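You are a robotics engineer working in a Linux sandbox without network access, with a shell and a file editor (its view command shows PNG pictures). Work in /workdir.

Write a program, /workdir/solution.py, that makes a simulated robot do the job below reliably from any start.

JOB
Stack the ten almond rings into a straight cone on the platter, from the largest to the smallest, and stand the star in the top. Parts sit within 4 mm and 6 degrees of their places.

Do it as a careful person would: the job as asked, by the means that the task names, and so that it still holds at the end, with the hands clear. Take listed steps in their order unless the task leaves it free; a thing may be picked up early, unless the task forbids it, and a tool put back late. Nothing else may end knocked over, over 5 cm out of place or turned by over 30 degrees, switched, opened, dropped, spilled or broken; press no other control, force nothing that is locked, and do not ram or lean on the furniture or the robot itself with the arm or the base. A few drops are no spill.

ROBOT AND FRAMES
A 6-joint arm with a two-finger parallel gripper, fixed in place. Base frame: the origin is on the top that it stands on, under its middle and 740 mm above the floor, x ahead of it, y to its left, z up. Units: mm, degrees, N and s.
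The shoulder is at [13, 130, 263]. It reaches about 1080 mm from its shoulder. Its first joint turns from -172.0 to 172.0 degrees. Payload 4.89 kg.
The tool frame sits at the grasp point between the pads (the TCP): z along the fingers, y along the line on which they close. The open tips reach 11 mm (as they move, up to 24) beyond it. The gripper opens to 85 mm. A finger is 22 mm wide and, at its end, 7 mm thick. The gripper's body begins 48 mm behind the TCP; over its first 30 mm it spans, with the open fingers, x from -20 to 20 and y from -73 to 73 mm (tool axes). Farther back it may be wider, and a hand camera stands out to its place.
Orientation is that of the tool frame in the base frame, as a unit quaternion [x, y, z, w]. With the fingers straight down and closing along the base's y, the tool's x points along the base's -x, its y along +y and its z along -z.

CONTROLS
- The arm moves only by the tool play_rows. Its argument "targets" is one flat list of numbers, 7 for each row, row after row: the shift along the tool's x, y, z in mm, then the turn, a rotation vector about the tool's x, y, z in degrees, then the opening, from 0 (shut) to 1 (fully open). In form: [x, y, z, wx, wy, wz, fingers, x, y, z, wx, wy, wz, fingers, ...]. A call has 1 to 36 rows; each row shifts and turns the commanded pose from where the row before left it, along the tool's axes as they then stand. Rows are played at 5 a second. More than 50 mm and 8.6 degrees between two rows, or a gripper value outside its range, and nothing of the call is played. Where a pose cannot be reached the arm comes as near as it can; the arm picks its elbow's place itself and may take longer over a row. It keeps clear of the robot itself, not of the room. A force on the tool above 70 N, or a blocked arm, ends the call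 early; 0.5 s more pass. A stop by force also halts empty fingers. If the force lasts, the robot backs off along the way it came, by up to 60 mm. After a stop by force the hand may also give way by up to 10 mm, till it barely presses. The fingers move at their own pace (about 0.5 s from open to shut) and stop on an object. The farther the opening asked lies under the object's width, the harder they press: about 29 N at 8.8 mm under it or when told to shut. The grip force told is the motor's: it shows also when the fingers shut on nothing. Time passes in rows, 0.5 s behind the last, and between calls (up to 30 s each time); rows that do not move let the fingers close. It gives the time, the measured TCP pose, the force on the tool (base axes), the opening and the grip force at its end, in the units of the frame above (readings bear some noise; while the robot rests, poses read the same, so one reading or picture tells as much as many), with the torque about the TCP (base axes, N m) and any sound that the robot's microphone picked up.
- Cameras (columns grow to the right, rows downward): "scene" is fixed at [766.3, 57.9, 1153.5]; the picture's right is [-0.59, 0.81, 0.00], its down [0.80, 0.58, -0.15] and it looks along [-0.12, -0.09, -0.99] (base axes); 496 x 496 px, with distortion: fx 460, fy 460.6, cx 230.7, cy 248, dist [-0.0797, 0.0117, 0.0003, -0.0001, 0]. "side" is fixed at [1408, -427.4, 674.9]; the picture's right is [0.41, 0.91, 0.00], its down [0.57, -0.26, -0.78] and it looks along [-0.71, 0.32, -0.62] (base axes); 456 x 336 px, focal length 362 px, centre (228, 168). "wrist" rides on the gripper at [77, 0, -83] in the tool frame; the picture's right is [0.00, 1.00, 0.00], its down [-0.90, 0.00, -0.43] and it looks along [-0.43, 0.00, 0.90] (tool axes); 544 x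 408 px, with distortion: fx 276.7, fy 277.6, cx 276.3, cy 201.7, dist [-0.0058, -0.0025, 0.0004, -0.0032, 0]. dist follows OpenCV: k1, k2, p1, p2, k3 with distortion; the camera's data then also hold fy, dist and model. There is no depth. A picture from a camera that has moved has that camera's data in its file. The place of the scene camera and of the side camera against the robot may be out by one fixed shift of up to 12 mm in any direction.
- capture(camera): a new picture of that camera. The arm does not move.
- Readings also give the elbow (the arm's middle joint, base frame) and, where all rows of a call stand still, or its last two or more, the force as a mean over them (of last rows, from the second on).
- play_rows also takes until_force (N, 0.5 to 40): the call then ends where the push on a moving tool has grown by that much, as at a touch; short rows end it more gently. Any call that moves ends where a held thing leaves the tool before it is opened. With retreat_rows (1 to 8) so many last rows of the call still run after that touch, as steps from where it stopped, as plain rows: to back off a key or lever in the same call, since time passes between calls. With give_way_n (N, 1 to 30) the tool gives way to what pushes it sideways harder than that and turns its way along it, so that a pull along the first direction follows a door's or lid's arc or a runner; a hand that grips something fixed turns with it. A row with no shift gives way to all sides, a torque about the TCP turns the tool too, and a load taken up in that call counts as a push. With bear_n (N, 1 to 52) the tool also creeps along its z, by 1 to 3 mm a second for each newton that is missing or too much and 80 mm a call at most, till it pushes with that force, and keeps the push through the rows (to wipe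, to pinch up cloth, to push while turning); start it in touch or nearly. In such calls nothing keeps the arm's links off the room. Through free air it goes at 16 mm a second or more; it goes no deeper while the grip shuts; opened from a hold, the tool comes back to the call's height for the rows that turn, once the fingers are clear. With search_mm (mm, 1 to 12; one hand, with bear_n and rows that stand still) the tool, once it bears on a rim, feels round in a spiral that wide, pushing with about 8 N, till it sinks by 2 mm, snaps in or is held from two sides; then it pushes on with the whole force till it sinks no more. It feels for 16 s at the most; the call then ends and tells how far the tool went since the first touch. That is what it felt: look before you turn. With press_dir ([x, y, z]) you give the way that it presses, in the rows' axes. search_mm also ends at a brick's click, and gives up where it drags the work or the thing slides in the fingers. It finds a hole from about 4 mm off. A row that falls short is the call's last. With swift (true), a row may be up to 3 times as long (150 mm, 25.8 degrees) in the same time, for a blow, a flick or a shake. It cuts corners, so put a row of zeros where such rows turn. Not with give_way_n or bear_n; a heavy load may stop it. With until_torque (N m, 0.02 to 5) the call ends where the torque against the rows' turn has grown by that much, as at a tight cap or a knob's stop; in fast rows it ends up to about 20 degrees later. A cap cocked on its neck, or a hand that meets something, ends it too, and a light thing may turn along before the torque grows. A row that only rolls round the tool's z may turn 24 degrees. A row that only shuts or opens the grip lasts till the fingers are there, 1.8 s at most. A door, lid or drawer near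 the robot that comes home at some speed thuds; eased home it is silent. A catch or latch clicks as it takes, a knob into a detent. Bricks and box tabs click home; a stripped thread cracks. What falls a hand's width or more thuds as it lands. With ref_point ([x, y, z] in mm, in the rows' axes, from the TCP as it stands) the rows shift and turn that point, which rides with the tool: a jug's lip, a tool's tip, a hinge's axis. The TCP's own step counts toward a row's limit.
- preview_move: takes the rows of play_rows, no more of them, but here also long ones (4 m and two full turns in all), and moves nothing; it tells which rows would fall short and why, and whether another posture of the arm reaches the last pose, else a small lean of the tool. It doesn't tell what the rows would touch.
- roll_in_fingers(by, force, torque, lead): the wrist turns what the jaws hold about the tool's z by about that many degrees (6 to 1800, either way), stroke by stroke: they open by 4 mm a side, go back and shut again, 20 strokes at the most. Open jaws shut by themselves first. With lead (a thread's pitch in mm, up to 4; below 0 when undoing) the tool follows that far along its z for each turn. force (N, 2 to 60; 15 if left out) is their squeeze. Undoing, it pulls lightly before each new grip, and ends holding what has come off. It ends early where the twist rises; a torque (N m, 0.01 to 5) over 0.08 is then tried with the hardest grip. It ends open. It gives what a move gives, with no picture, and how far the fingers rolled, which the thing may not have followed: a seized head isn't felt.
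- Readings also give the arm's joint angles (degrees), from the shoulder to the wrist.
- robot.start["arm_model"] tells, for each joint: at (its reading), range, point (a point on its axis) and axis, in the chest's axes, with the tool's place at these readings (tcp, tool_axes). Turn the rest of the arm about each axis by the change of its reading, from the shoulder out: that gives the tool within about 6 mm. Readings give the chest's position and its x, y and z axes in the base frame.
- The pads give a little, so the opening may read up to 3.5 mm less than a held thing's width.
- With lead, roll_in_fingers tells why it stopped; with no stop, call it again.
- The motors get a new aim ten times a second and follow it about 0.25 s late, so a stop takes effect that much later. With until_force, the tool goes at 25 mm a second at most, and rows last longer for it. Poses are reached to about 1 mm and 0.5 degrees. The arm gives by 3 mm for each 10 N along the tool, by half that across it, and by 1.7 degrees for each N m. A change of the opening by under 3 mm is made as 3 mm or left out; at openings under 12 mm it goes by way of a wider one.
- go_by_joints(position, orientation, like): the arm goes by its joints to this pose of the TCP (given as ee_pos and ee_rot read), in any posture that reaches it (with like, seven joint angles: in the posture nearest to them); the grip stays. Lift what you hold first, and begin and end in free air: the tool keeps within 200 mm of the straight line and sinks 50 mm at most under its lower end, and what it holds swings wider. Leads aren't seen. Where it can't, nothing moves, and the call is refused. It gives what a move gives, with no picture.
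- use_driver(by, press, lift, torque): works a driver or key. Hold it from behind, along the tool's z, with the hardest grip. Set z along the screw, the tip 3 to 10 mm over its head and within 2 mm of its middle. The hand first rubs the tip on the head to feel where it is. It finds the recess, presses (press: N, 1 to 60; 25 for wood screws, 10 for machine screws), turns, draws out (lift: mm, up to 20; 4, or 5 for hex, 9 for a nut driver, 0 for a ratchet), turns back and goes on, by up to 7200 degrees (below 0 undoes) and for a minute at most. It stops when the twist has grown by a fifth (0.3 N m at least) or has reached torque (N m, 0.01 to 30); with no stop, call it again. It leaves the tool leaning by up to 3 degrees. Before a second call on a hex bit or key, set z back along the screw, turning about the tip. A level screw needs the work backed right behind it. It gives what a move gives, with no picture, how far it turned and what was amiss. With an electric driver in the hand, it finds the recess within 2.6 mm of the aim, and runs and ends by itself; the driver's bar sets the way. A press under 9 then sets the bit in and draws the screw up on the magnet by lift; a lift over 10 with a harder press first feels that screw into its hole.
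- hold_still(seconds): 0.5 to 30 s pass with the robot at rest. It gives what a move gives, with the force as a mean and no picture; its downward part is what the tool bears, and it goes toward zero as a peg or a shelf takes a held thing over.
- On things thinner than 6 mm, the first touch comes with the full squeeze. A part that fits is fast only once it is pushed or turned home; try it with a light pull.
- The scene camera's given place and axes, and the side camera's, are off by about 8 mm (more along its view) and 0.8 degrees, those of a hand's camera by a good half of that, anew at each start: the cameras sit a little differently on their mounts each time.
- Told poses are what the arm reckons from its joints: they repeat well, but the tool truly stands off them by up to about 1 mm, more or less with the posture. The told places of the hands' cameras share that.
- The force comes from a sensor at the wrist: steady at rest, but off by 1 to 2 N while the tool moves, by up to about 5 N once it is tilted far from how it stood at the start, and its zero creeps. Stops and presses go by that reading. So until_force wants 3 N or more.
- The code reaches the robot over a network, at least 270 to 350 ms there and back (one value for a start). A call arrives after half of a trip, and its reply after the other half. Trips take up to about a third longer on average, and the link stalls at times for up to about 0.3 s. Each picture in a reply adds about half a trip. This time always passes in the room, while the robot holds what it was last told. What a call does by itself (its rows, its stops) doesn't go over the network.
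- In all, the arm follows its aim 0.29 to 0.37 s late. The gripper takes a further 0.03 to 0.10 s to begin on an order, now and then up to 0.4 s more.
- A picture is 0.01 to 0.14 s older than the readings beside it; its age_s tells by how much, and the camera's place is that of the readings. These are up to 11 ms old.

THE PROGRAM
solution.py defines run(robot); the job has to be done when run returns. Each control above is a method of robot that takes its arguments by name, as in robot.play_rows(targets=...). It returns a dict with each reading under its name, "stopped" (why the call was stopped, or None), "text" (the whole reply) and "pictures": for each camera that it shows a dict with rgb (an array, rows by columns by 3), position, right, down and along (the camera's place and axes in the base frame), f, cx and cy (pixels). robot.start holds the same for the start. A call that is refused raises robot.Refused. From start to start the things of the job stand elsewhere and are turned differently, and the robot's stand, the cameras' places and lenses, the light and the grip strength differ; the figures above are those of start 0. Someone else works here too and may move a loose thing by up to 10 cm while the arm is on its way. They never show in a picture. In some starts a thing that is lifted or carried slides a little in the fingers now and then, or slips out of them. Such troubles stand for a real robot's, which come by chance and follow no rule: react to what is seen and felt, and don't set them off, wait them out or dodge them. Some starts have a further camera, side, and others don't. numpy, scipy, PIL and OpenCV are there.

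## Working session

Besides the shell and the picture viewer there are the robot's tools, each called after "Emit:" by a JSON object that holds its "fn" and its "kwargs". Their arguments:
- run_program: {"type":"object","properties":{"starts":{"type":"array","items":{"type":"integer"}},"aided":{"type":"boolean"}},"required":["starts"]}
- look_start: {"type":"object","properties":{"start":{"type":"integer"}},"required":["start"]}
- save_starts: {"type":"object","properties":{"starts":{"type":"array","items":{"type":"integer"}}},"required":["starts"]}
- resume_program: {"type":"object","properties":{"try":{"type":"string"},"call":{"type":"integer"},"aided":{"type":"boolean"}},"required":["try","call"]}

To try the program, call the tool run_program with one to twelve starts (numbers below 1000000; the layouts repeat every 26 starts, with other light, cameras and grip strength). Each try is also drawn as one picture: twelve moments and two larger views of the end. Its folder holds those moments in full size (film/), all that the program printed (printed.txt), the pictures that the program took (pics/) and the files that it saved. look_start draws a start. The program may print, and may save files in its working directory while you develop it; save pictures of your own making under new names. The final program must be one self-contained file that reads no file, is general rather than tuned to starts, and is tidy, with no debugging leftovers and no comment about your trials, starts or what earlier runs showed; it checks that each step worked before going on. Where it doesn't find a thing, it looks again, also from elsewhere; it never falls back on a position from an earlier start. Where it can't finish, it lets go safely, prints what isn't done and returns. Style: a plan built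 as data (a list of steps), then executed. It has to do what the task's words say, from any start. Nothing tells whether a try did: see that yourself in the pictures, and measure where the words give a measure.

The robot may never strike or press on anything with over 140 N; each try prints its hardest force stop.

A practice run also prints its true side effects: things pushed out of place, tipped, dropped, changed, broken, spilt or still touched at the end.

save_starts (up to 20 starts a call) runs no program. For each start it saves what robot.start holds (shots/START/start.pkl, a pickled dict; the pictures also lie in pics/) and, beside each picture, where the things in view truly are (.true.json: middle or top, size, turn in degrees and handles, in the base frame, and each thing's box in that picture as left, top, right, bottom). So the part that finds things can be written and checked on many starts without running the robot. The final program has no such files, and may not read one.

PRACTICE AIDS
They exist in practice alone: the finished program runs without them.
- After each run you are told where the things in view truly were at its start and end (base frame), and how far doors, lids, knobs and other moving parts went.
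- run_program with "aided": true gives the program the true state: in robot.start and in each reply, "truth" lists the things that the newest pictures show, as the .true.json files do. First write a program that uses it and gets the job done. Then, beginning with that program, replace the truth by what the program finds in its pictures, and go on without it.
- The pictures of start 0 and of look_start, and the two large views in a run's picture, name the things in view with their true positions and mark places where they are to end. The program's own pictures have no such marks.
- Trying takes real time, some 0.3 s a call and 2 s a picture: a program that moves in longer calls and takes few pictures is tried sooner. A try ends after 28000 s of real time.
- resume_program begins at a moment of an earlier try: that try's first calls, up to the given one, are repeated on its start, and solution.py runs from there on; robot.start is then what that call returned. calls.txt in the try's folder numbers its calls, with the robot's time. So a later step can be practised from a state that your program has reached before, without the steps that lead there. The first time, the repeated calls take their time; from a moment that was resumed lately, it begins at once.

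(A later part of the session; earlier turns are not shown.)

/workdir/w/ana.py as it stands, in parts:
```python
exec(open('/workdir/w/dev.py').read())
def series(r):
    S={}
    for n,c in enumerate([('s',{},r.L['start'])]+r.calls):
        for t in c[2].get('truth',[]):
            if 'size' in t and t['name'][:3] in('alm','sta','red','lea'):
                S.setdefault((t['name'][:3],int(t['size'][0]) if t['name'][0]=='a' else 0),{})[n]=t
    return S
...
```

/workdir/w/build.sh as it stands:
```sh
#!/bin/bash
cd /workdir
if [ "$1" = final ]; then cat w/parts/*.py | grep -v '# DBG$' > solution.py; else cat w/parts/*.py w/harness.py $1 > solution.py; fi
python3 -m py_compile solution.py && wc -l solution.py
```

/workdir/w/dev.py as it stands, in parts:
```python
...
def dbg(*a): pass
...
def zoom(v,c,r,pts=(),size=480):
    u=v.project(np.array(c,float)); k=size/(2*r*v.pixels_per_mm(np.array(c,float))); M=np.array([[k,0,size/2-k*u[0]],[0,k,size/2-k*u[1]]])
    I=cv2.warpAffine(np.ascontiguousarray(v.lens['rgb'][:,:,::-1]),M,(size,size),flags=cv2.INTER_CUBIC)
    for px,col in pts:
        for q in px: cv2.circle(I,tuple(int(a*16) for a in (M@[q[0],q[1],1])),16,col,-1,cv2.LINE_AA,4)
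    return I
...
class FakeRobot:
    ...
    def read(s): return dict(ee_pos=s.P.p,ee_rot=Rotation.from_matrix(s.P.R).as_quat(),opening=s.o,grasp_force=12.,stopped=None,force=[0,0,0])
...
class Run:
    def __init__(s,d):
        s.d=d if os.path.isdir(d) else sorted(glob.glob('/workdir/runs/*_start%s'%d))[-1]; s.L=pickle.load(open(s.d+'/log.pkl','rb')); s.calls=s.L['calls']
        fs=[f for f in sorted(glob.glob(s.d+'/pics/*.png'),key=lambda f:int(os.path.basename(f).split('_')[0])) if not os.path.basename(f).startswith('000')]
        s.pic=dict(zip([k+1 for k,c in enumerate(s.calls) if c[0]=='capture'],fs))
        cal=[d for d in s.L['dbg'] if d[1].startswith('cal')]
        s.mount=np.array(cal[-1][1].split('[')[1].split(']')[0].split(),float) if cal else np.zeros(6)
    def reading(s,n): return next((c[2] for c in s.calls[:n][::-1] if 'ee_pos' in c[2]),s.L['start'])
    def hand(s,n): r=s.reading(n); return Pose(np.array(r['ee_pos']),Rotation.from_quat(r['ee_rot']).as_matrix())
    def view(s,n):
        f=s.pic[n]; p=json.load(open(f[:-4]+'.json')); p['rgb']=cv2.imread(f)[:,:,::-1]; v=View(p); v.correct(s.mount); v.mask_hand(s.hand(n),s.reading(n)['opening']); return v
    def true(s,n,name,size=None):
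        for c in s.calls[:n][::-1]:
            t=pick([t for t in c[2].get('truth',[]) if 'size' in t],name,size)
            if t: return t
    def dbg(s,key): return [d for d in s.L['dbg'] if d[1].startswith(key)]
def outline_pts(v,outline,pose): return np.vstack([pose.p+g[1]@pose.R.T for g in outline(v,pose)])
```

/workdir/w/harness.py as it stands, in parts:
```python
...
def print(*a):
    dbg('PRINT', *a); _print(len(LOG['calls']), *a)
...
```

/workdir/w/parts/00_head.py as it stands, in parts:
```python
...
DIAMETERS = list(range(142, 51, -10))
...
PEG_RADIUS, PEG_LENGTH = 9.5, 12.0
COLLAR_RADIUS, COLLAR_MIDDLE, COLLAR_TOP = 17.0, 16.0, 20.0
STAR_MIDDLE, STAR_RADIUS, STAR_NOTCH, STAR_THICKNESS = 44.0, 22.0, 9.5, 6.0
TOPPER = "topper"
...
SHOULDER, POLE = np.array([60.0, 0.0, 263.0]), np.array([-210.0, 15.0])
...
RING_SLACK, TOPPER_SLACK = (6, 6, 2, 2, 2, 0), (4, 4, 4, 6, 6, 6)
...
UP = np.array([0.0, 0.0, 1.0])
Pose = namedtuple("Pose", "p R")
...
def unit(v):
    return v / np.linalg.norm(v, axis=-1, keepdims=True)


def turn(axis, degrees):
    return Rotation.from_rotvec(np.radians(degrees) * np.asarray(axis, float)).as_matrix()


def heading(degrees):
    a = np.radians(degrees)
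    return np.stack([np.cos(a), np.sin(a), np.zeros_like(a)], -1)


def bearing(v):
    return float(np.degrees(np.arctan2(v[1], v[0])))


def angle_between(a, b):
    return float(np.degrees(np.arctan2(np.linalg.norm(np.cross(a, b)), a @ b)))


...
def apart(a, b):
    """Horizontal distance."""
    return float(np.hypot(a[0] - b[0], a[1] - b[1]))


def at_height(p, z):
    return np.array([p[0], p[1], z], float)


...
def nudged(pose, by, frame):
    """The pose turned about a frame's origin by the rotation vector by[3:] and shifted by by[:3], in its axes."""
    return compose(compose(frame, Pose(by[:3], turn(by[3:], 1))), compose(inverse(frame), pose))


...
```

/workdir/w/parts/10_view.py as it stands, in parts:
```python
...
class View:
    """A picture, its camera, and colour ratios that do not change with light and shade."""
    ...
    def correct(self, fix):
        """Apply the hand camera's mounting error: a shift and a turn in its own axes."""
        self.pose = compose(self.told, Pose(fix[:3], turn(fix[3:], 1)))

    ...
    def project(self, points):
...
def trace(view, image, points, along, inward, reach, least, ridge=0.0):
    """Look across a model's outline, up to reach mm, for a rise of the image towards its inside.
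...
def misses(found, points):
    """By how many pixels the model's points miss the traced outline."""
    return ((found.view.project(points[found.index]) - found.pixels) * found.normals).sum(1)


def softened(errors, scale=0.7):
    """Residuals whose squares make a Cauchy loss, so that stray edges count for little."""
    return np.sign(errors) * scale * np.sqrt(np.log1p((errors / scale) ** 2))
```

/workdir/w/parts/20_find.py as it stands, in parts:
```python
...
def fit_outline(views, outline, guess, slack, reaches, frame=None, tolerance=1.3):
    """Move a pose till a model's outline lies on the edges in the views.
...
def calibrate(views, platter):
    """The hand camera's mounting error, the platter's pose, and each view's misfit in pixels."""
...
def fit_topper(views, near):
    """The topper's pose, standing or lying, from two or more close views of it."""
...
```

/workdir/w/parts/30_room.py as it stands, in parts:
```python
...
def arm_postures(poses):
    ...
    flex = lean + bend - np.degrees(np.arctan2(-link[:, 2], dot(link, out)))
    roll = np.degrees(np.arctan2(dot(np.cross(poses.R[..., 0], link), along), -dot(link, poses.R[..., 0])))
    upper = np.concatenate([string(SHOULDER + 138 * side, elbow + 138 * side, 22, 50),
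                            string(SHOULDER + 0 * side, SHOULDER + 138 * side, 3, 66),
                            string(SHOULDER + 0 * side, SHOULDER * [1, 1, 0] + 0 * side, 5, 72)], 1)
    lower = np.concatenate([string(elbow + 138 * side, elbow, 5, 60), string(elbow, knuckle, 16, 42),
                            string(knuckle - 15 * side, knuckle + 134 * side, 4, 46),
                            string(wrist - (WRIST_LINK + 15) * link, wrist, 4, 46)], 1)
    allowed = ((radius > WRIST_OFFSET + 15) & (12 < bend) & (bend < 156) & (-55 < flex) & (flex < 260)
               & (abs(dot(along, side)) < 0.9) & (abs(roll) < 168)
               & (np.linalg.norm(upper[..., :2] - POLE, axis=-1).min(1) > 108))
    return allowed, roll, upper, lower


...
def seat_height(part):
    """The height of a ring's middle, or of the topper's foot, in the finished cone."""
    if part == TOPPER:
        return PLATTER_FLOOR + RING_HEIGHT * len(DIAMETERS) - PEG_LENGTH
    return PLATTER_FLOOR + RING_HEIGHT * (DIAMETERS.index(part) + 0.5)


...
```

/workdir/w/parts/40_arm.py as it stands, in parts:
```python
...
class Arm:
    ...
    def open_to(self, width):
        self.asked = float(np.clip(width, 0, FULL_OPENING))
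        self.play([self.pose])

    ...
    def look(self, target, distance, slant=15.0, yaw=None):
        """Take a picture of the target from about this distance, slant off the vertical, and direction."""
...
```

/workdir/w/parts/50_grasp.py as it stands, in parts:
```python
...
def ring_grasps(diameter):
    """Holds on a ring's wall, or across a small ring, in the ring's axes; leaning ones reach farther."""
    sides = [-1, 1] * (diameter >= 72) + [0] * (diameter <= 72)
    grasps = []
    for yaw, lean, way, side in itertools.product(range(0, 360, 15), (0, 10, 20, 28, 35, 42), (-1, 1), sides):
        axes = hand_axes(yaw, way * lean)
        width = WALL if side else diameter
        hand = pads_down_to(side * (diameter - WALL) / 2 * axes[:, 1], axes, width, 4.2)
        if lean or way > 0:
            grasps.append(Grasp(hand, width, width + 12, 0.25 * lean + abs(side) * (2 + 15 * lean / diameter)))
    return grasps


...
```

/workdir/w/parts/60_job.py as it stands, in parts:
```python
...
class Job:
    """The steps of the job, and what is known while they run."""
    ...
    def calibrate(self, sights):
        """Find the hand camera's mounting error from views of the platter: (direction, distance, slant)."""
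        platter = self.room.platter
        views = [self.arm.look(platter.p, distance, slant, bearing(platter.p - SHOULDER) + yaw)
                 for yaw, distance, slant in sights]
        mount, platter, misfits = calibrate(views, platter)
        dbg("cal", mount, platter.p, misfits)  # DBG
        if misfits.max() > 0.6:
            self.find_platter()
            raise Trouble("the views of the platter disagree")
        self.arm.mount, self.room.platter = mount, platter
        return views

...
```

Emit:
{"fn": "resume_program", "kwargs": {"try": "014_start58", "call": 53, "aided": true}}

```text
start 58: the program ran to its end; ended at 107 s after 6 calls; force stops 0; side effects: none; picture: runs/015_start58/film.png
truly, at the start (base frame, mm): red rimmed platter middle [506.0, -32.0, 7.0], turned 135.0 degrees; almond ring middle [732.0, -290.0, 10.0], turned 133.0 degrees; almond ring middle [212.0, 168.0, 10.0], turned 171.0 degrees; almond ring middle [433.0, 169.0, 10.0], turned -152.0 degrees; almond ring middle [617.0, -183.0, 10.0], turned -116.0 degrees; almond ring middle [333.0, 27.0, 10.0], turned 131.0 degrees; almond ring middle [753.0, -42.0, 10.0], turned -70.0 degrees; almond ring middle [327.0, 255.0, 10.0], turned -4.0 degrees; almond ring middle [925.0, -221.0, 10.0], turned 157.0 degrees; almond ring middle [732.0, -290.0, 10.0], turned 69.0 degrees; almond ring middle [212.0, 168.0, 10.0], turned 107.0 degrees; star topper middle [259.0, 421.0, 13.0], turned -125.0 degrees; leaflet middle [315.0, -223.0, 133.0], turned 135.0 degrees; lined cookie sheet middle [738.0, -188.0, 7.0], turned 133.0 degrees; lined cookie sheet middle [316.0, 168.0, 7.0], turned 134.0 degrees
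truly, at the end (base frame, mm): red rimmed platter middle [506.0, -32.0, 7.0], turned 135.0 degrees; almond ring middle [506.0, -31.0, 14.0], turned 148.0 degrees; almond ring middle [212.0, 168.0, 10.0], turned 171.0 degrees; almond ring middle [433.0, 169.0, 10.0], turned -152.0 degrees; almond ring middle [617.0, -183.0, 10.0], turned -116.0 degrees; almond ring middle [333.0, 27.0, 10.0], turned 131.0 degrees; almond ring middle [753.0, -42.0, 10.0], turned -70.0 degrees; almond ring middle [327.0, 255.0, 10.0], turned -4.0 degrees; almond ring middle [925.0, -221.0, 10.0], turned 157.0 degrees; almond ring middle [732.0, -290.0, 10.0], turned 69.0 degrees; almond ring middle [212.0, 168.0, 10.0], turned 107.0 degrees; star topper middle [259.0, 421.0, 13.0], turned -125.0 degrees; lined cookie sheet middle [316.0, 168.0, 7.0], turned 134.0 degrees
1 30 0 284 159.2 would fall short: row 2 (row 2: the arm would meet the robot's body; short by 114.0 mm and 0.0 degre
2 30 -10 281 159.0 would fall short: row 2 (row 2: the arm would meet the robot's body; short by 111.0 mm and 0.0 degre
3 30 10 279 159.6 would fall short: row 2 (row 2: the arm would meet the robot's body; short by 109.0 mm and 0.0 degre
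4 90 0 269 159.3 would fall short: row 2 (row 2: the arm would meet the robot's body; short by 99.0 mm and 0.0 degree
5 90 -10 266 159.6 would fall short: row 2 (row 2: the arm would meet the robot's body; short by 96.0 mm and 0.0 degree
6 90 10 266 158.9 would fall short: row 2 (row 2: the arm would meet the robot's body; short by 96.0 mm and 0.0 degree
```

```bash
cd /workdir/w; sed -i 's/(bend < 156)/(bend < 157.8)/' parts/30_room.py; sed -i 's/(0, 10, 20, 28, 35, 42)/(0, 5, 10, 15, 20, 28, 35, 42)/' parts/50_grasp.py
cat >> dev.py <<'E'
def exact_mount(r):
    d=r.dbg('cal')[-1]; ns=[n for n in sorted(r.pic) if n<=d[0]][-6:]; vs=[r.view(n) for n in ns]
    for v in vs: v.correct(r.mount)
    c=np.array(d[1].split('[')[2].split(']')[0].split(),float)
    r.mount,r.platter,_=calibrate(vs,Pose(c,np.eye(3))); return r
E
cat > t22.py <<'E'
exec(open('dev.py').read())
sets=[]
for d in sorted(glob.glob('/workdir/runs/01[24]_start*')):
    r=Run(d); first=True
    ds=[x for x in r.L['dbg'] if x[1].startswith(('meas topper','crown'))]
    if ds: exact_mount(r)
    for x in ds:
        P=x[2][2] if x[1].startswith('meas') else x[2][2]
        if P is None or P[0][2]>200: continue
        ns=[n for n in sorted(r.pic) if n<=x[0]][-3:]
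        h=[y for y in r.dbg('hover') if y[0]==x[0]+3]
        if h and x[1].startswith('meas'): ns.append(h[0][0])
        t=r.true(ns[-1],'star'); sets.append((d[-11:],x[0],[r.view(n) for n in ns],Pose(*P),t))
pickle.dump([(a,b,[(v.lens,tuple(v.pose),v.clear>0,tuple(v.hand)) for v in vs],tuple(P),t) for a,b,vs,P,t in sets],open('stars.pkl','wb'))
rows=[]
for k,(a,b,vs,P,t) in enumerate(sets): print(k,a,b,(P.p+33*P.R[:,2]-t['centre']).round(1),round(angle_between(P.R[:,2],UP),1),t['tilt'])
for k in (0,8,16):
    a,b,vs,P,t=sets[k]
    rows.append(np.hstack([zoom(v,P.p+33*P.R[:,2],42,[(v.project(outline_pts(v,topper_outline,P))[::2],(0,255,0))],380) for v in (vs+vs)[:4]]))
cv2.imwrite('m1.png',np.vstack(rows))
E
python3 t22.py
```

```text
0 012_start52 229 [ 0.4 -0.5 -1.2] 1.7 0
1 012_start53 266 [-0.9  0.1 -1.7] 111.2 107
2 012_start53 293 [ 0.2 -0.7 -2.9] 99.5 102
3 012_start53 320 [-0.3  0.1 -1.9] 108.8 107
4 012_start53 347 [-0.6 -0.8 -1.2] 110.6 107
5 012_start53 354 [-0.7 -1.3 -1.8] 110.2 107
6 012_start53 361 [-0.7 -1.  -1.8] 110.2 107
7 014_start55 235 [-0.3  0.1 -1.1] 2.1 0
8 014_start55 255 [ 0.9 -0.4 -0.9] 2.0 0
9 014_start56 241 [ 0.2 -0.1 -1.6] 0.9 0
10 014_start56 261 [ 0.7  0.1 -1.3] 0.9 0
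11 014_start57 255 [-0.1  0.3 -0.8] 1.5 0
12 014_start57 277 [ 0.2 -0.6 -0.5] 2.5 0
13 014_start58 265 [-0.1 -0.1 -2.1] 111.2 107
14 014_start58 275 [-0.3 -0.3 -2.5] 111.5 107
15 014_start58 299 [ 0.  -0.4 -1. ] 1.7 0
16 014_start59 241 [ 0.2 -0.9 -1.5] 2.0 0
17 014_start59 261 [-0.2 -0.5 -1. ] 2.9 0
18 014_start61 233 [ 3.   0.9 -5.2] 0.7 0
19 014_start61 265 [ 1.3  0.3 -1.1] 2.6 0
20 014_start61 277 [ 1.4  0.2 -1.3] 2.5 0
21 014_start61 299 [ 0.8 -0.5 -0.9] 1.1 0
22 014_start62 233 [-0.4 -0.3 -1.1] 111.5 107
23 014_start62 265 [ 0.2 -0.5 -1.4] 111.8 107
24 014_start62 291 [ 0.4 -0.2 -0.9] 1.6 0
```

View /workdir/w/m1.png

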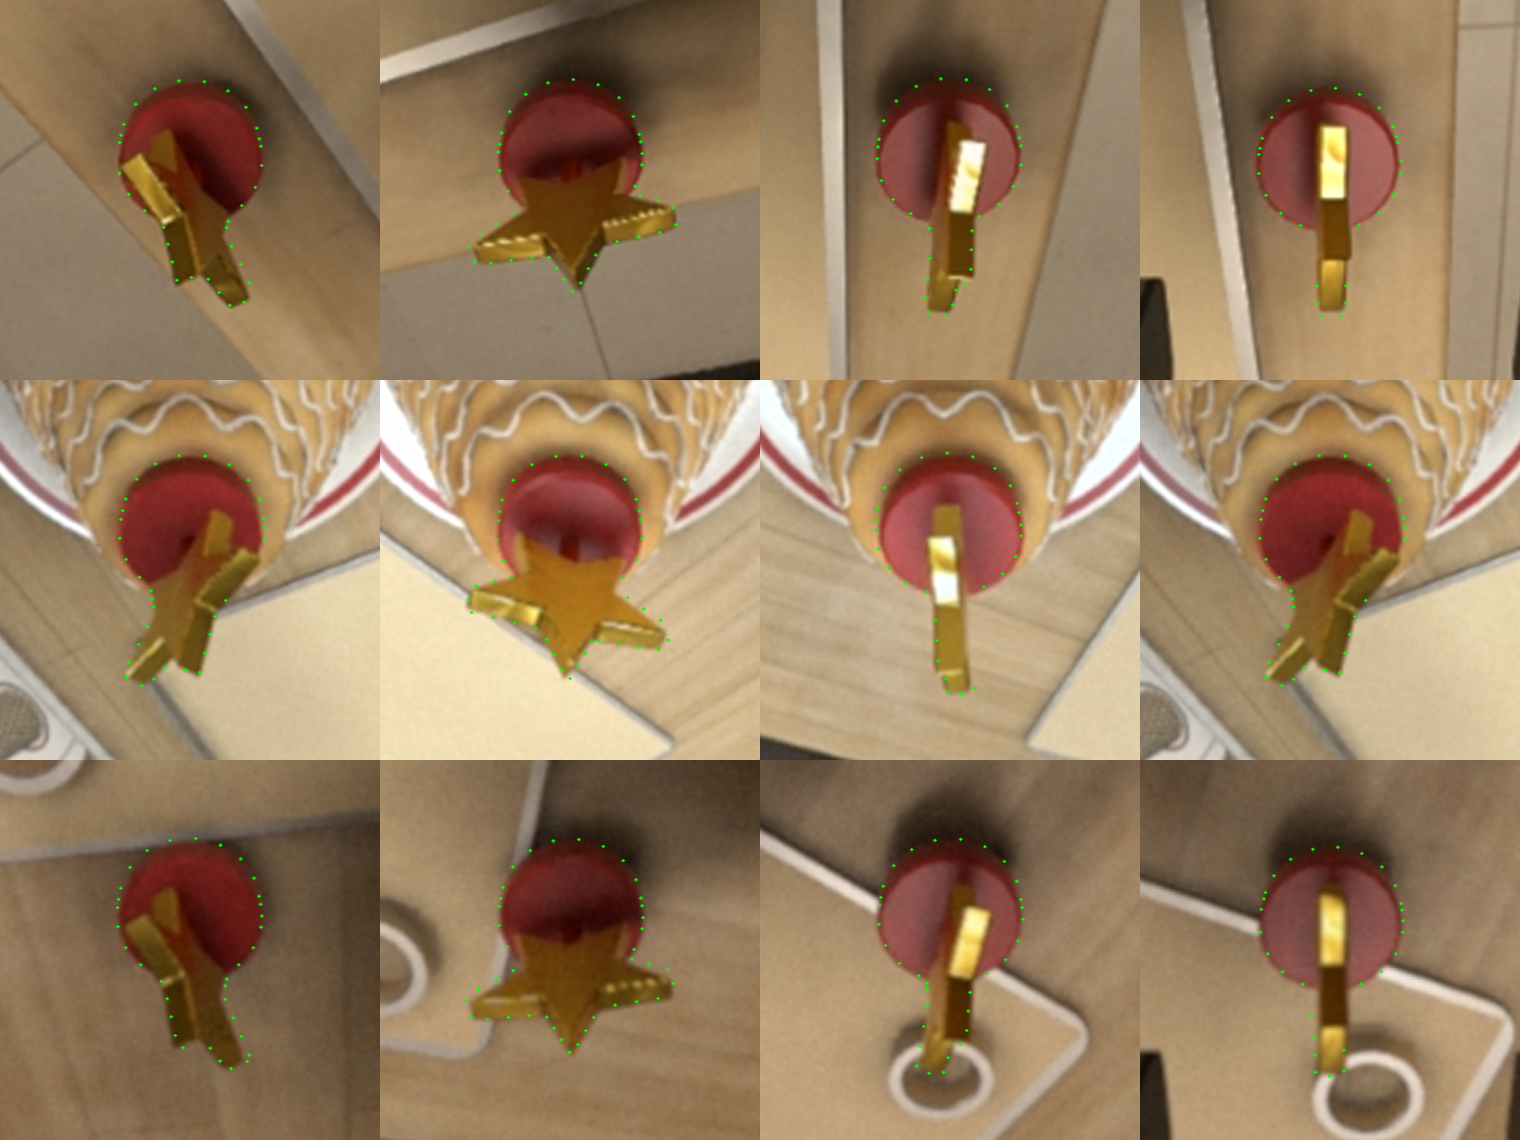

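```bash
cd /workdir/w; cat > t23.py <<'E'
exec(open('dev.py').read())
from scipy.sparse import lil_matrix
S=[]
for a,b,vs,P,t in pickle.load(open('stars.pkl','rb')):
    V=[]
    for lens,pose,clear,hand in vs:
        v=View(lens); v.pose=Pose(*pose); v.clear=clear.astype(np.float32); v.hand=Pose(*hand); V.append(v)
    S.append([a,b,V,Pose(*P),t])
NAMES='pegR pegL colR colLo colHi mid R notch thick tipw'.split()
def shape(q):
    pr,pl,cr,c0,c1,mid,R,no,th,tw=q
    circle = heading(np.arange(0, 360, 10.0))
    parts = [("red", np.vstack([circle * radius + low * UP, circle * radius + high * UP])) for radius, low, high in ((pr, 12-pl, 12), (cr, c0, c1))]
    rim = heading(90 + 36.0 * np.arange(10))[:, [0, 2, 1]] * np.tile([R, no], 5)[:, None]
    half = np.array([0, th / 2, 0])
    for k in range(0, 10, 2):
        kite = np.array([rim[k - 1], rim[k], rim[k + 1], -0.2 * rim[k]]) + mid * UP
        parts.append(("gold", np.vstack([kite + half, kite - half])))
    return parts
def rows_of(view,pose,q):
    parts=shape(q); off=np.cumsum([0]+[len(c) for _,c in parts]); C=np.vstack([c for _,c in parts])
    pixels = [view.project(pose.p + corners @ pose.R.T).astype(np.float32) for _, corners in parts]
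    hulls = [cv2.convexHull(flat, returnPoints=False).ravel() for flat in pixels]; out=[]
    for colour,image,least in (("red", view.red, 0.15), ("gold", view.warm - view.red, 0.2)):
        rows=[]
        for k,(col,corners) in enumerate(parts):
            if col!=colour: continue
            for ia,ib in zip(hulls[k],np.roll(hulls[k],-1)):
                a,b=corners[ia],corners[ib]; n=max(1,int(np.linalg.norm(b-a)/2))
                rows+=[(k,off[k]+ia,off[k]+ib,(i+.5)/n,*unit(b-a),*unit(corners.mean(0)-(a+b)/2)) for i in range(n)]
        rows=np.array(rows); pts=lambda C,r:C[r[:,1].astype(int)]*(1-r[:,3:4])+C[r[:,2].astype(int)]*r[:,3:4]
        flat=view.project(pose.p+pts(C,rows)@pose.R.T); ok=np.ones(len(rows),bool)
        for k,hull in enumerate(hulls):
            corners = pixels[k][hull]; edges = unit(np.roll(corners, -1, 0) - corners + 1e-6); o = flat[:, None] - corners
            ok &= (rows[:, 0] == k) | ((edges[:, 0] * o[..., 1] - edges[:, 1] * o[..., 0]).min(1) < -1.0)
        rows=rows[ok]
        if len(rows): out.append((trace(view,image,pose.p+pts(C,rows)@pose.R.T,rows[:,4:7]@pose.R.T,rows[:,7:]@pose.R.T,2.5,least),rows,colour))
    return out,pts
if __name__=='__main__':
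  q=np.array([9.5,12,17,12,20,44,22,9.5,6,0.]); use=[s for k,s in enumerate(S) if k not in (5,6,20)]
  for it in range(4):
    TR=[[x for v in s[2] for x in rows_of(v,s[3],q)[0]] for s in use]; pts=rows_of(use[0][2][0],use[0][3],q)[1]
    def res(x,split=False):
        C=np.vstack([c for _,c in shape(x[:10])]); out=[]
        for k,s in enumerate(use):
            P=nudged(s[3],x[10+6*k:16+6*k],Pose(s[3].p+33*s[3].R[:,2],np.eye(3))); t=s[4]
            e=[softened(misses(f,P.p+pts(C,r)@P.R.T)) for f,r,_ in TR[k]]
            tilt=[angle_between(P.R[:,2],UP)-t['tilt'],0] if t['tilt']>5 else np.degrees(P.R[:2,2])
            out.append(np.concatenate(e+[(P.p+33*P.R[:,2]-t['centre'])*[1,1,2],np.array(tilt)*3]))
        return out if split else np.concatenate(out+[(x[:10]-q)*0.1])
    x0=np.concatenate([q,np.zeros(6*len(use))]); ls=[len(o) for o in res(x0,True)]; J=lil_matrix((sum(ls)+10,len(x0))); J[:,:10]=1; a=0
    for k,l in enumerate(ls): J[a:a+l,10+6*k:16+6*k]=1; a+=l
    x=least_squares(res,x0,jac_sparsity=J,max_nfev=15).x; q=x[:10]
    for k,s in enumerate(use): s[3]=nudged(s[3],x[10+6*k:16+6*k],Pose(s[3].p+33*s[3].R[:,2],np.eye(3)))
    print(dict(zip(NAMES,q.round(2).tolist())))
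  C=np.vstack([c for _,c in shape(q)])
  for col in('red','gold'):
    e=np.concatenate([misses(f,s[3].p+pts(C,r)@s[3].R.T) for s,T in zip(use,TR) for f,r,c in T if c==col]); n=sum(f.tried for T in TR for f,r,c in T if c==col)
    print(col,len(e)/n,np.percentile(e,[10,25,50,75,90]))
  pickle.dump([tuple(s[3]) for s in S],open('starposes.pkl','wb'))
  rows=[]
  for k in (1,22,18):
    a,b,vs,P,t=S[k]; ims=[]
    for v in (vs+vs)[:4]:
        T,pts=rows_of(v,P,q); ims.append(zoom(v,P.p+33*P.R[:,2],42,[(v.project(P.p+pts(C,r)@P.R.T),(0,255,0)) for f,r,_ in T]+[(f.pixels,(255,0,0)) for f,r,_ in T],380))
    rows.append(np.hstack(ims))
  cv2.imwrite('m1.png',np.vstack(rows))
E
time python3 t23.py
```

```text
{'pegR': 8.82, 'pegL': 11.3, 'colR': 16.39, 'colLo': 12.58, 'colHi': 20.64, 'mid': 43.57, 'R': 20.93, 'notch': 9.48, 'thick': 4.31, 'tipw': 0.0}
{'pegR': 8.8, 'pegL': 11.31, 'colR': 16.39, 'colLo': 12.59, 'colHi': 20.74, 'mid': 43.53, 'R': 20.99, 'notch': 9.4, 'thick': 4.3, 'tipw': 0.0}
{'pegR': 8.8, 'pegL': 11.31, 'colR': 16.39, 'colLo': 12.59, 'colHi': 20.74, 'mid': 43.53, 'R': 20.99, 'notch': 9.38, 'thick': 4.31, 'tipw': 0.0}
{'pegR': 8.81, 'pegL': 11.31, 'colR': 16.38, 'colLo': 12.58, 'colHi': 20.75, 'mid': 43.53, 'R': 20.98, 'notch': 9.38, 'thick': 4.31, 'tipw': 0.0}
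red 0.9889599070307961 [-0.79 -0.37 -0.    0.39  0.78]
gold 0.975964225824483 [-0.87 -0.39  0.    0.48  1.24]
real	0m10.680s
user	0m10.432s
sys	0m0.435s
```

View /workdir/w/m1.png

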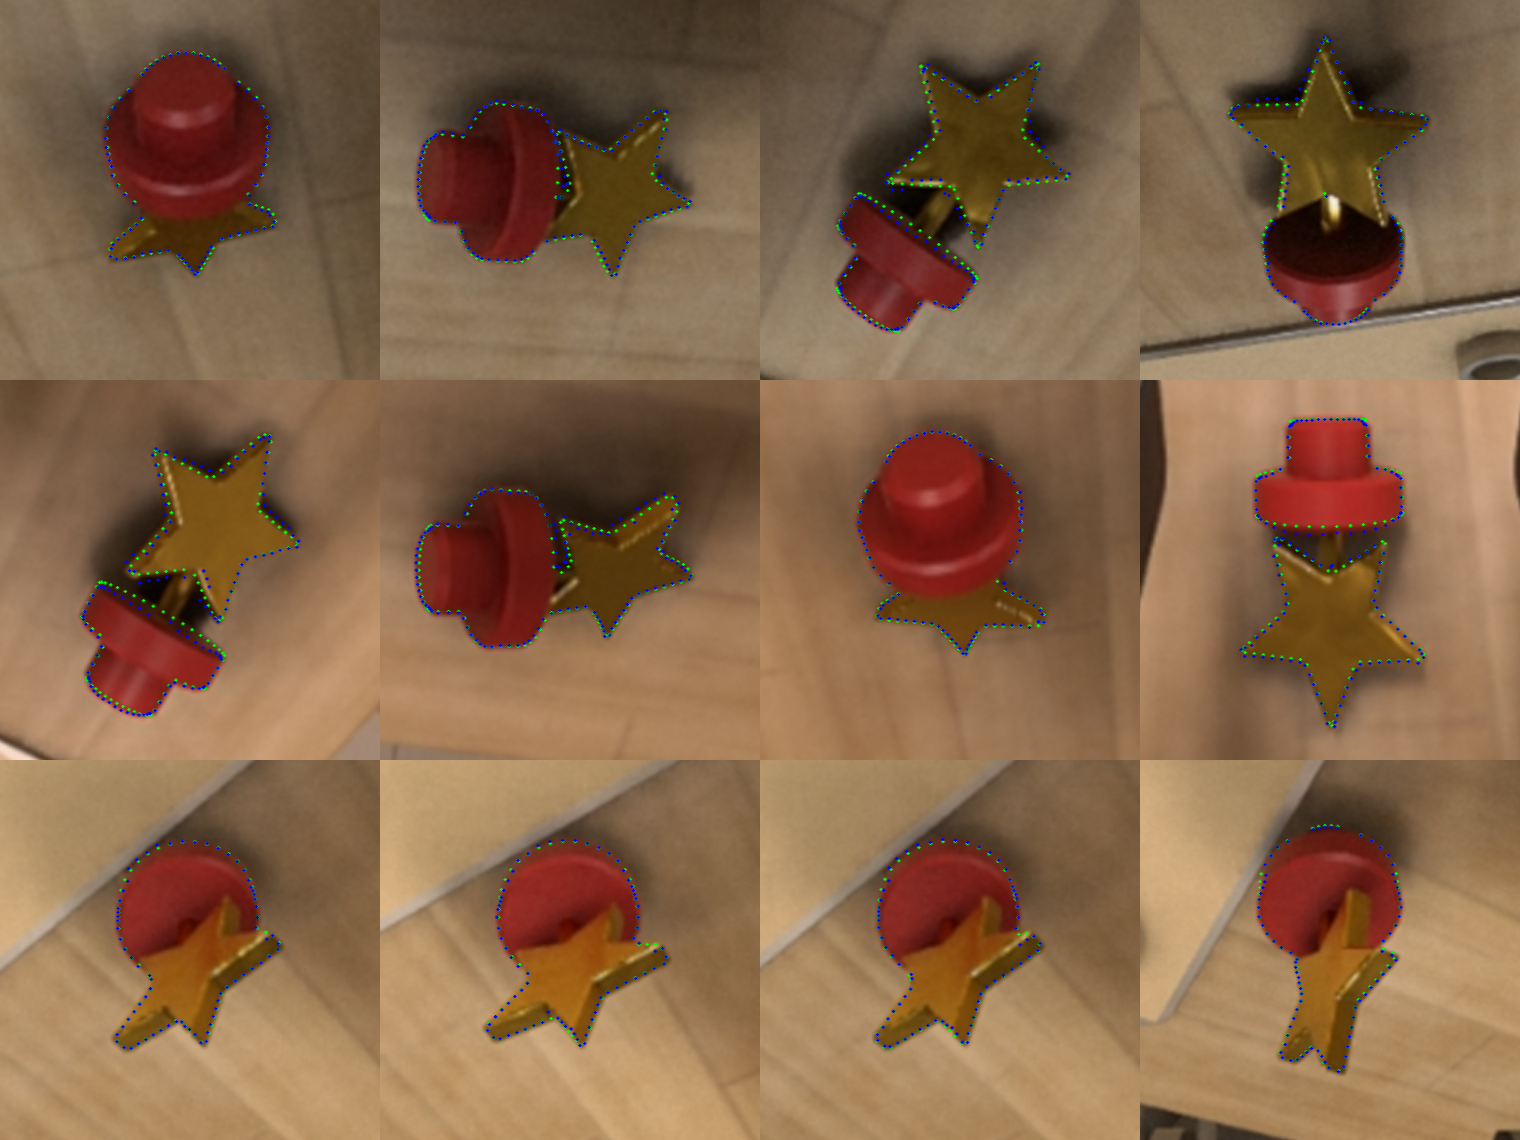

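```bash
cd /workdir/w; python3 - <<'E'
def sub(f,a,b):
    s=open('parts/'+f).read(); assert a in s,(f,a); open('parts/'+f,'w').write(s.replace(a,b,1))
sub('00_head.py','17.0, 16.0, 20.0','17.0, 16.3, 20.7')
sub('00_head.py','44.0, 22.0, 9.5, 6.0','43.5, 21.0, 9.4, 4.3\nBEVEL = 0.6')
sub('20_find.py','np.vstack([circle * radius + low * UP, circle * radius + high * UP])','np.vstack([circle * (radius - BEVEL) + z * UP for z in (low + BEVEL, high)])')
E
cat > t24.py <<'E'
exec(open('t23.py').read().split('if __name__')[0])
for k,(a,b,V,P,t) in enumerate(S):
    f=fit_topper(V[:3],P.p+17*P.R[:,2]); g=fit_outline(V,topper_outline,f.pose,TOPPER_SLACK,(4,2.5,2))
    print(k,a,b,*['%s %.1f s%.2f |'%((x.pose.p+33*x.pose.R[:,2]-t['centre']).round(1),angle_between(x.pose.R[:,2],UP)-t['tilt'],x.support) for x in (f,g)],t['tilt'])
E
python3 t24.py
```

```text
0 012_start52 229 [ 0.3 -0.3 -0.5] 0.2 s0.93 | [ 0.3 -0.3 -0.5] 0.2 s0.90 | 0
1 012_start53 266 [-0.9 -0.2 -0.9] 0.8 s0.89 | [-0.8 -0.2 -0.9] 0.7 s0.86 | 107
2 012_start53 293 [-0.5  0.4 -0.3] 0.2 s0.80 | [-0.4  0.3 -0.5] -0.3 s0.80 | 102
3 012_start53 320 [-0.1  0.6 -0.9] -0.2 s0.70 | [-0.   0.7 -1.1] -0.1 s0.68 | 107
4 012_start53 347 [-0.2 -0.6 -0.8] 0.5 s0.80 | [-0.3 -0.6 -0.8] 0.6 s0.78 | 107
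5 012_start53 354 [-0.4 -0.9 -1.1] 0.7 s0.84 | [-0.5 -0.9 -1.1] 0.7 s0.82 | 107
6 012_start53 361 [-0.5 -0.6 -0.9] 0.9 s0.85 | [-0.5 -0.6 -0.9] 0.9 s0.84 | 107
7 014_start55 235 [-0.2  0.  -0.6] 0.3 s0.95 | [-0.2 -0.  -0.4] 0.2 s0.93 | 0
8 014_start55 255 [ 0.7 -0.7 -0.4] 0.2 s0.98 | [ 0.7 -0.7 -0.4] 0.2 s0.98 | 0
9 014_start56 241 [-0.3  0.1  0.2] 0.2 s0.96 | [-0.3  0.   0.2] 0.3 s0.94 | 0
10 014_start56 261 [ 0.3  0.4 -0.2] 0.1 s0.94 | [ 0.3  0.4 -0.2] 0.1 s0.94 | 0
11 014_start57 255 [ 0.   0.  -0.1] 0.3 s0.96 | [ 0.1  0.  -0.1] 0.3 s0.96 | 0
12 014_start57 277 [ 0.2 -0.1 -0.2] 0.3 s0.94 | [ 0.2 -0.2 -0.3] 0.3 s0.93 | 0
13 014_start58 265 [ 0.1 -0.3 -1.2] 1.0 s0.86 | [ 0.  -0.4 -1.2] 0.8 s0.83 | 107
14 014_start58 275 [-0.1 -0.2 -1.6] 1.0 s0.88 | [-0.1 -0.3 -1.5] 1.3 s0.87 | 107
15 014_start58 299 [ 0.  -0.2 -0.5] 0.0 s0.93 | [ 0.  -0.2 -0.4] 0.0 s0.92 | 0
16 014_start59 241 [ 0.2 -0.6 -0.7] 0.2 s0.94 | [ 0.2 -0.6 -0.7] 0.2 s0.89 | 0
17 014_start59 261 [-0.2 -0.1 -0.8] 0.2 s0.96 | [-0.2 -0.1 -0.8] 0.1 s0.95 | 0
18 014_start61 233 [0.  0.4 0.3] 0.3 s0.98 | [-0.   0.4  0.6] 0.1 s0.96 | 0
19 014_start61 265 [ 0.9 -0.1  0.4] 0.0 s0.99 | [ 0.8 -0.2  0.4] 0.0 s0.98 | 0
20 014_start61 277 [ 1.  -0.2  0.2] 0.0 s0.98 | [ 1.  -0.2  0.1] 0.1 s0.97 | 0
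21 014_start61 299 [ 0.4 -0.2  0. ] 0.5 s0.98 | [ 0.4 -0.2  0. ] 0.5 s0.98 | 0
22 014_start62 233 [-0.1 -0.3 -0.3] 1.4 s0.85 | [-0.3  0.  -0.8] 1.2 s0.82 | 107
23 014_start62 265 [ 0.3 -0.4 -0.6] 1.1 s0.91 | [ 0.1 -0.4 -0.7] 0.9 s0.87 | 107
24 014_start62 291 [ 0.2 -0.4  0.4] 0.3 s0.95 | [ 0.2 -0.4  0.4] 0.3 s0.95 | 0
```

```bash
cd /workdir/w; cat > mkres.py <<'E'
# usage: mkres.py run call body.py -> writes res.py with a job in the state of that run
exec(open('/workdir/w/ana.py').read().split('def moves')[0])
r=exact_mount(Run(sys.argv[1])); n=int(sys.argv[2]); S=series(r); st={}
for k,s in S.items():
    ns=[m for m in s if m<=n] or [min(s)]; st[k]=s[max(ns)]
L=st[('lea',0)]
open('/workdir/w/res.py','w').write('''
def resumed(robot):
    job=Job(robot); job.arm.mount=np.array(%r); job.room.floor=32.; job.room.platter=Pose(np.array(%r),np.eye(3)); job.room.card=Pose(np.array(%r),turn(UP,%r))
    dbg('mount',Pose(job.arm.mount,np.eye(3)),job.room.platter)
    for D,c in %r.items():
        on=apart(c,job.room.platter.p)<8 and abs(c[2]-seat_height(D))<2
        job.room.parts[D]=Pose(np.array(c)+0.5*UP,np.eye(3))
        if on: job.done.append(D)
    job.room.parts[TOPPER]=Pose(at_height(%r,0),np.eye(3))
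    return job
'''%(r.mount.tolist(),r.platter.p.tolist(),L['centre'][:2]+[0.],L['yaw'],{D:st[('alm',D)]['centre'] for D in DIAMETERS},st[('sta',0)]['centre'])+open(sys.argv[3]).read())
E
python3 - <<'E'
s=open('/workdir/w/dev.py').read()
s=s.replace("""        fs=[f for f in sorted(""","""        caps=[k+1 for k,c in enumerate(s.calls) if c[0]=='capture']
        fs=[f for f in sorted(""").replace("s.pic=dict(zip([k+1 for k,c in enumerate(s.calls) if c[0]=='capture'],fs))","s.pic=dict(zip(caps,[f for f in fs if f.endswith('wrist.png')][-len(caps):]))")
s=s.replace("    def reading(s,n)","""        m=[d for d in s.L['dbg'] if d[1].startswith('mount')]
        if m: s.mount=m[-1][2][1][0]; s.platter=Pose(*m[-1][2][2])
    def reading(s,n)""")
s=s.replace("def exact_mount(r):\n","def exact_mount(r):\n    if r.dbg('mount'): return r\n")
open('/workdir/w/dev.py','w').write(s)
s=open('/workdir/w/parts/60_job.py').read()
s=s.replace('''        dbg("cal", mount, platter.p, misfits)  # DBG
''','''        dbg("cal", mount, platter.p, misfits)  # DBG
        dbg("mount", Pose(mount, np.eye(3)), platter)  # DBG
''')
open('/workdir/w/parts/60_job.py','w').write(s)
E
cat > ex9.py <<'E'
def dev_run(robot):
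    job=resumed(robot); arm=job.arm; p=job.room.platter.p; out=bearing(p-SHOULDER); h=seat_height(job.done[-1])
    arm.open_to(85)
    for slant in (60,40):
        for yaw in ((-130,-70,0,70,130) if slant==60 else (150,90,30,-30,-90,-150)):
            v=arm.look(p+h/2*UP,260,slant,out+yaw); dbg('cone',slant,yaw,round(angle_between(p+h/2*UP-v.pose.p,-UP)),round(bearing(p-v.pose.p)-out))
    for D in [D for D in DIAMETERS if D not in job.done][:2]:
        p=job.room.parts[D].p
        for slant,yaw in ((20,0),(45,40),(65,0),(75,-40)):
            v=arm.look(p,240,slant,bearing(p-SHOULDER)+yaw); dbg('ring',D,round(angle_between(p-v.pose.p,-UP)))
E
python3 mkres.py 014_start60 218 ex9.py 2>&1 | tail -3 || true; python3 mkres.py /workdir/runs/014_start60 218 ex9.py && ./build.sh w/res.py
```

```text
                  ~~~^^^^^^^^^^^^^
  File "<string>", line 87, in __init__
IndexError: list index out of range
1320 solution.py
```

Emit:
{"fn": "resume_program", "kwargs": {"try": "014_start60", "call": 218, "aided": true}}

```text
start 60: the program ran to its end; ended at 486 s after 31 calls; force stops 0; side effects: none; picture: runs/016_start60/film.png
truly, at the start (base frame, mm): red rimmed platter middle [576.0, -103.0, 7.0], turned 135.0 degrees; almond ring middle [795.0, -371.0, 10.0], turned 135.0 degrees; almond ring middle [287.0, 95.0, 10.0], turned 175.0 degrees; almond ring middle [507.0, 113.0, 10.0], turned -148.0 degrees; almond ring middle [677.0, -267.0, 10.0], turned -114.0 degrees; almond ring middle [406.0, -29.0, 10.0], turned 33.0 degrees; almond ring middle [782.0, -178.0, 10.0], turned -143.0 degrees; almond ring middle [395.0, 191.0, 10.0], turned 0.0 degrees; almond ring middle [950.0, -240.0, 10.0], turned 54.0 degrees; almond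 ring middle [795.0, -371.0, 10.0], turned 71.0 degrees; almond ring middle [287.0, 95.0, 10.0], turned 111.0 degrees; star topper middle [428.0, 349.0, 33.0], turned -75.0 degrees; lined cookie sheet middle [391.0, 103.0, 7.0], turned 138.0 degrees
truly, at the end (base frame, mm): red rimmed platter middle [576.0, -103.0, 7.0], turned 135.0 degrees; almond ring middle [577.0, -103.0, 14.0], turned 151.0 degrees; almond ring middle [577.0, -103.0, 27.0], turned 160.0 degrees; almond ring middle [577.0, -103.0, 40.0], turned -177.0 degrees; almond ring middle [577.0, -103.0, 53.0], turned -98.0 degrees; almond ring middle [577.0, -103.0, 66.0], turned 32.0 degrees; almond ring middle [578.0, -102.0, 79.0], turned -143.0 degrees; almond ring middle [578.0, -103.0, 92.0], turned -29.0 degrees; almond ring middle [577.0, -103.0, 105.0], turned 50.0 degrees; almond ring middle [576.0, -103.0, 118.0], turned 87.0 degrees; almond ring middle [648.0, -100.0, 33.0], turned 77.0 degrees; star topper middle [428.0, 349.0, 33.0], turned -75.0 degrees; lined cookie sheet middle [391.0, 103.0, 7.0], turned 138.0 degrees; leaflet middle [386.0, -293.0, 133.0], turned 135.0 degrees; lined cookie sheet middle [799.0, -269.0, 7.0], turned 135.0 degrees
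```

```bash
cd /workdir/w; grep check ../runs/014_start56/dbg.txt | sed -n 5,7p | cut -c1-60; n=$(grep check ../runs/014_start56/dbg.txt | sed -n 6p | cut -d' ' -f1); echo $n; cat ../runs/016_start60/dbg.txt | cut -c1-80
```

```text
133 check <[403.2 -375.2 66.5] t0.0 s1.00 v1.00> 1.9
153 check <[402.8 -375.6 79.5] t0.0 s1.00 v1.00> 1.7
173 check <[402.3 -375.5 92.5] t0.0 s1.00 v1.00> 1.6
153
0 mount [0.10 -0.96 -1.0 -0.21 0.09 -0.07] t0.0 [576.4 -102.9 0.54] t0.0
3 cone 60 -130 60 -130
5 cone 60 -70 60 -70
7 cone 60 0 60 -20
9 cone 60 70 60 70
11 cone 60 130 60 130
13 cone 40 150 41 130
15 cone 40 90 40 90
17 cone 40 30 40 30
19 cone 40 -30 40 -30
21 cone 40 -90 40 -90
23 cone 40 -150 40 -150
25 ring 52 20
27 ring 52 45
29 ring 52 65
31 ring 52 75
```

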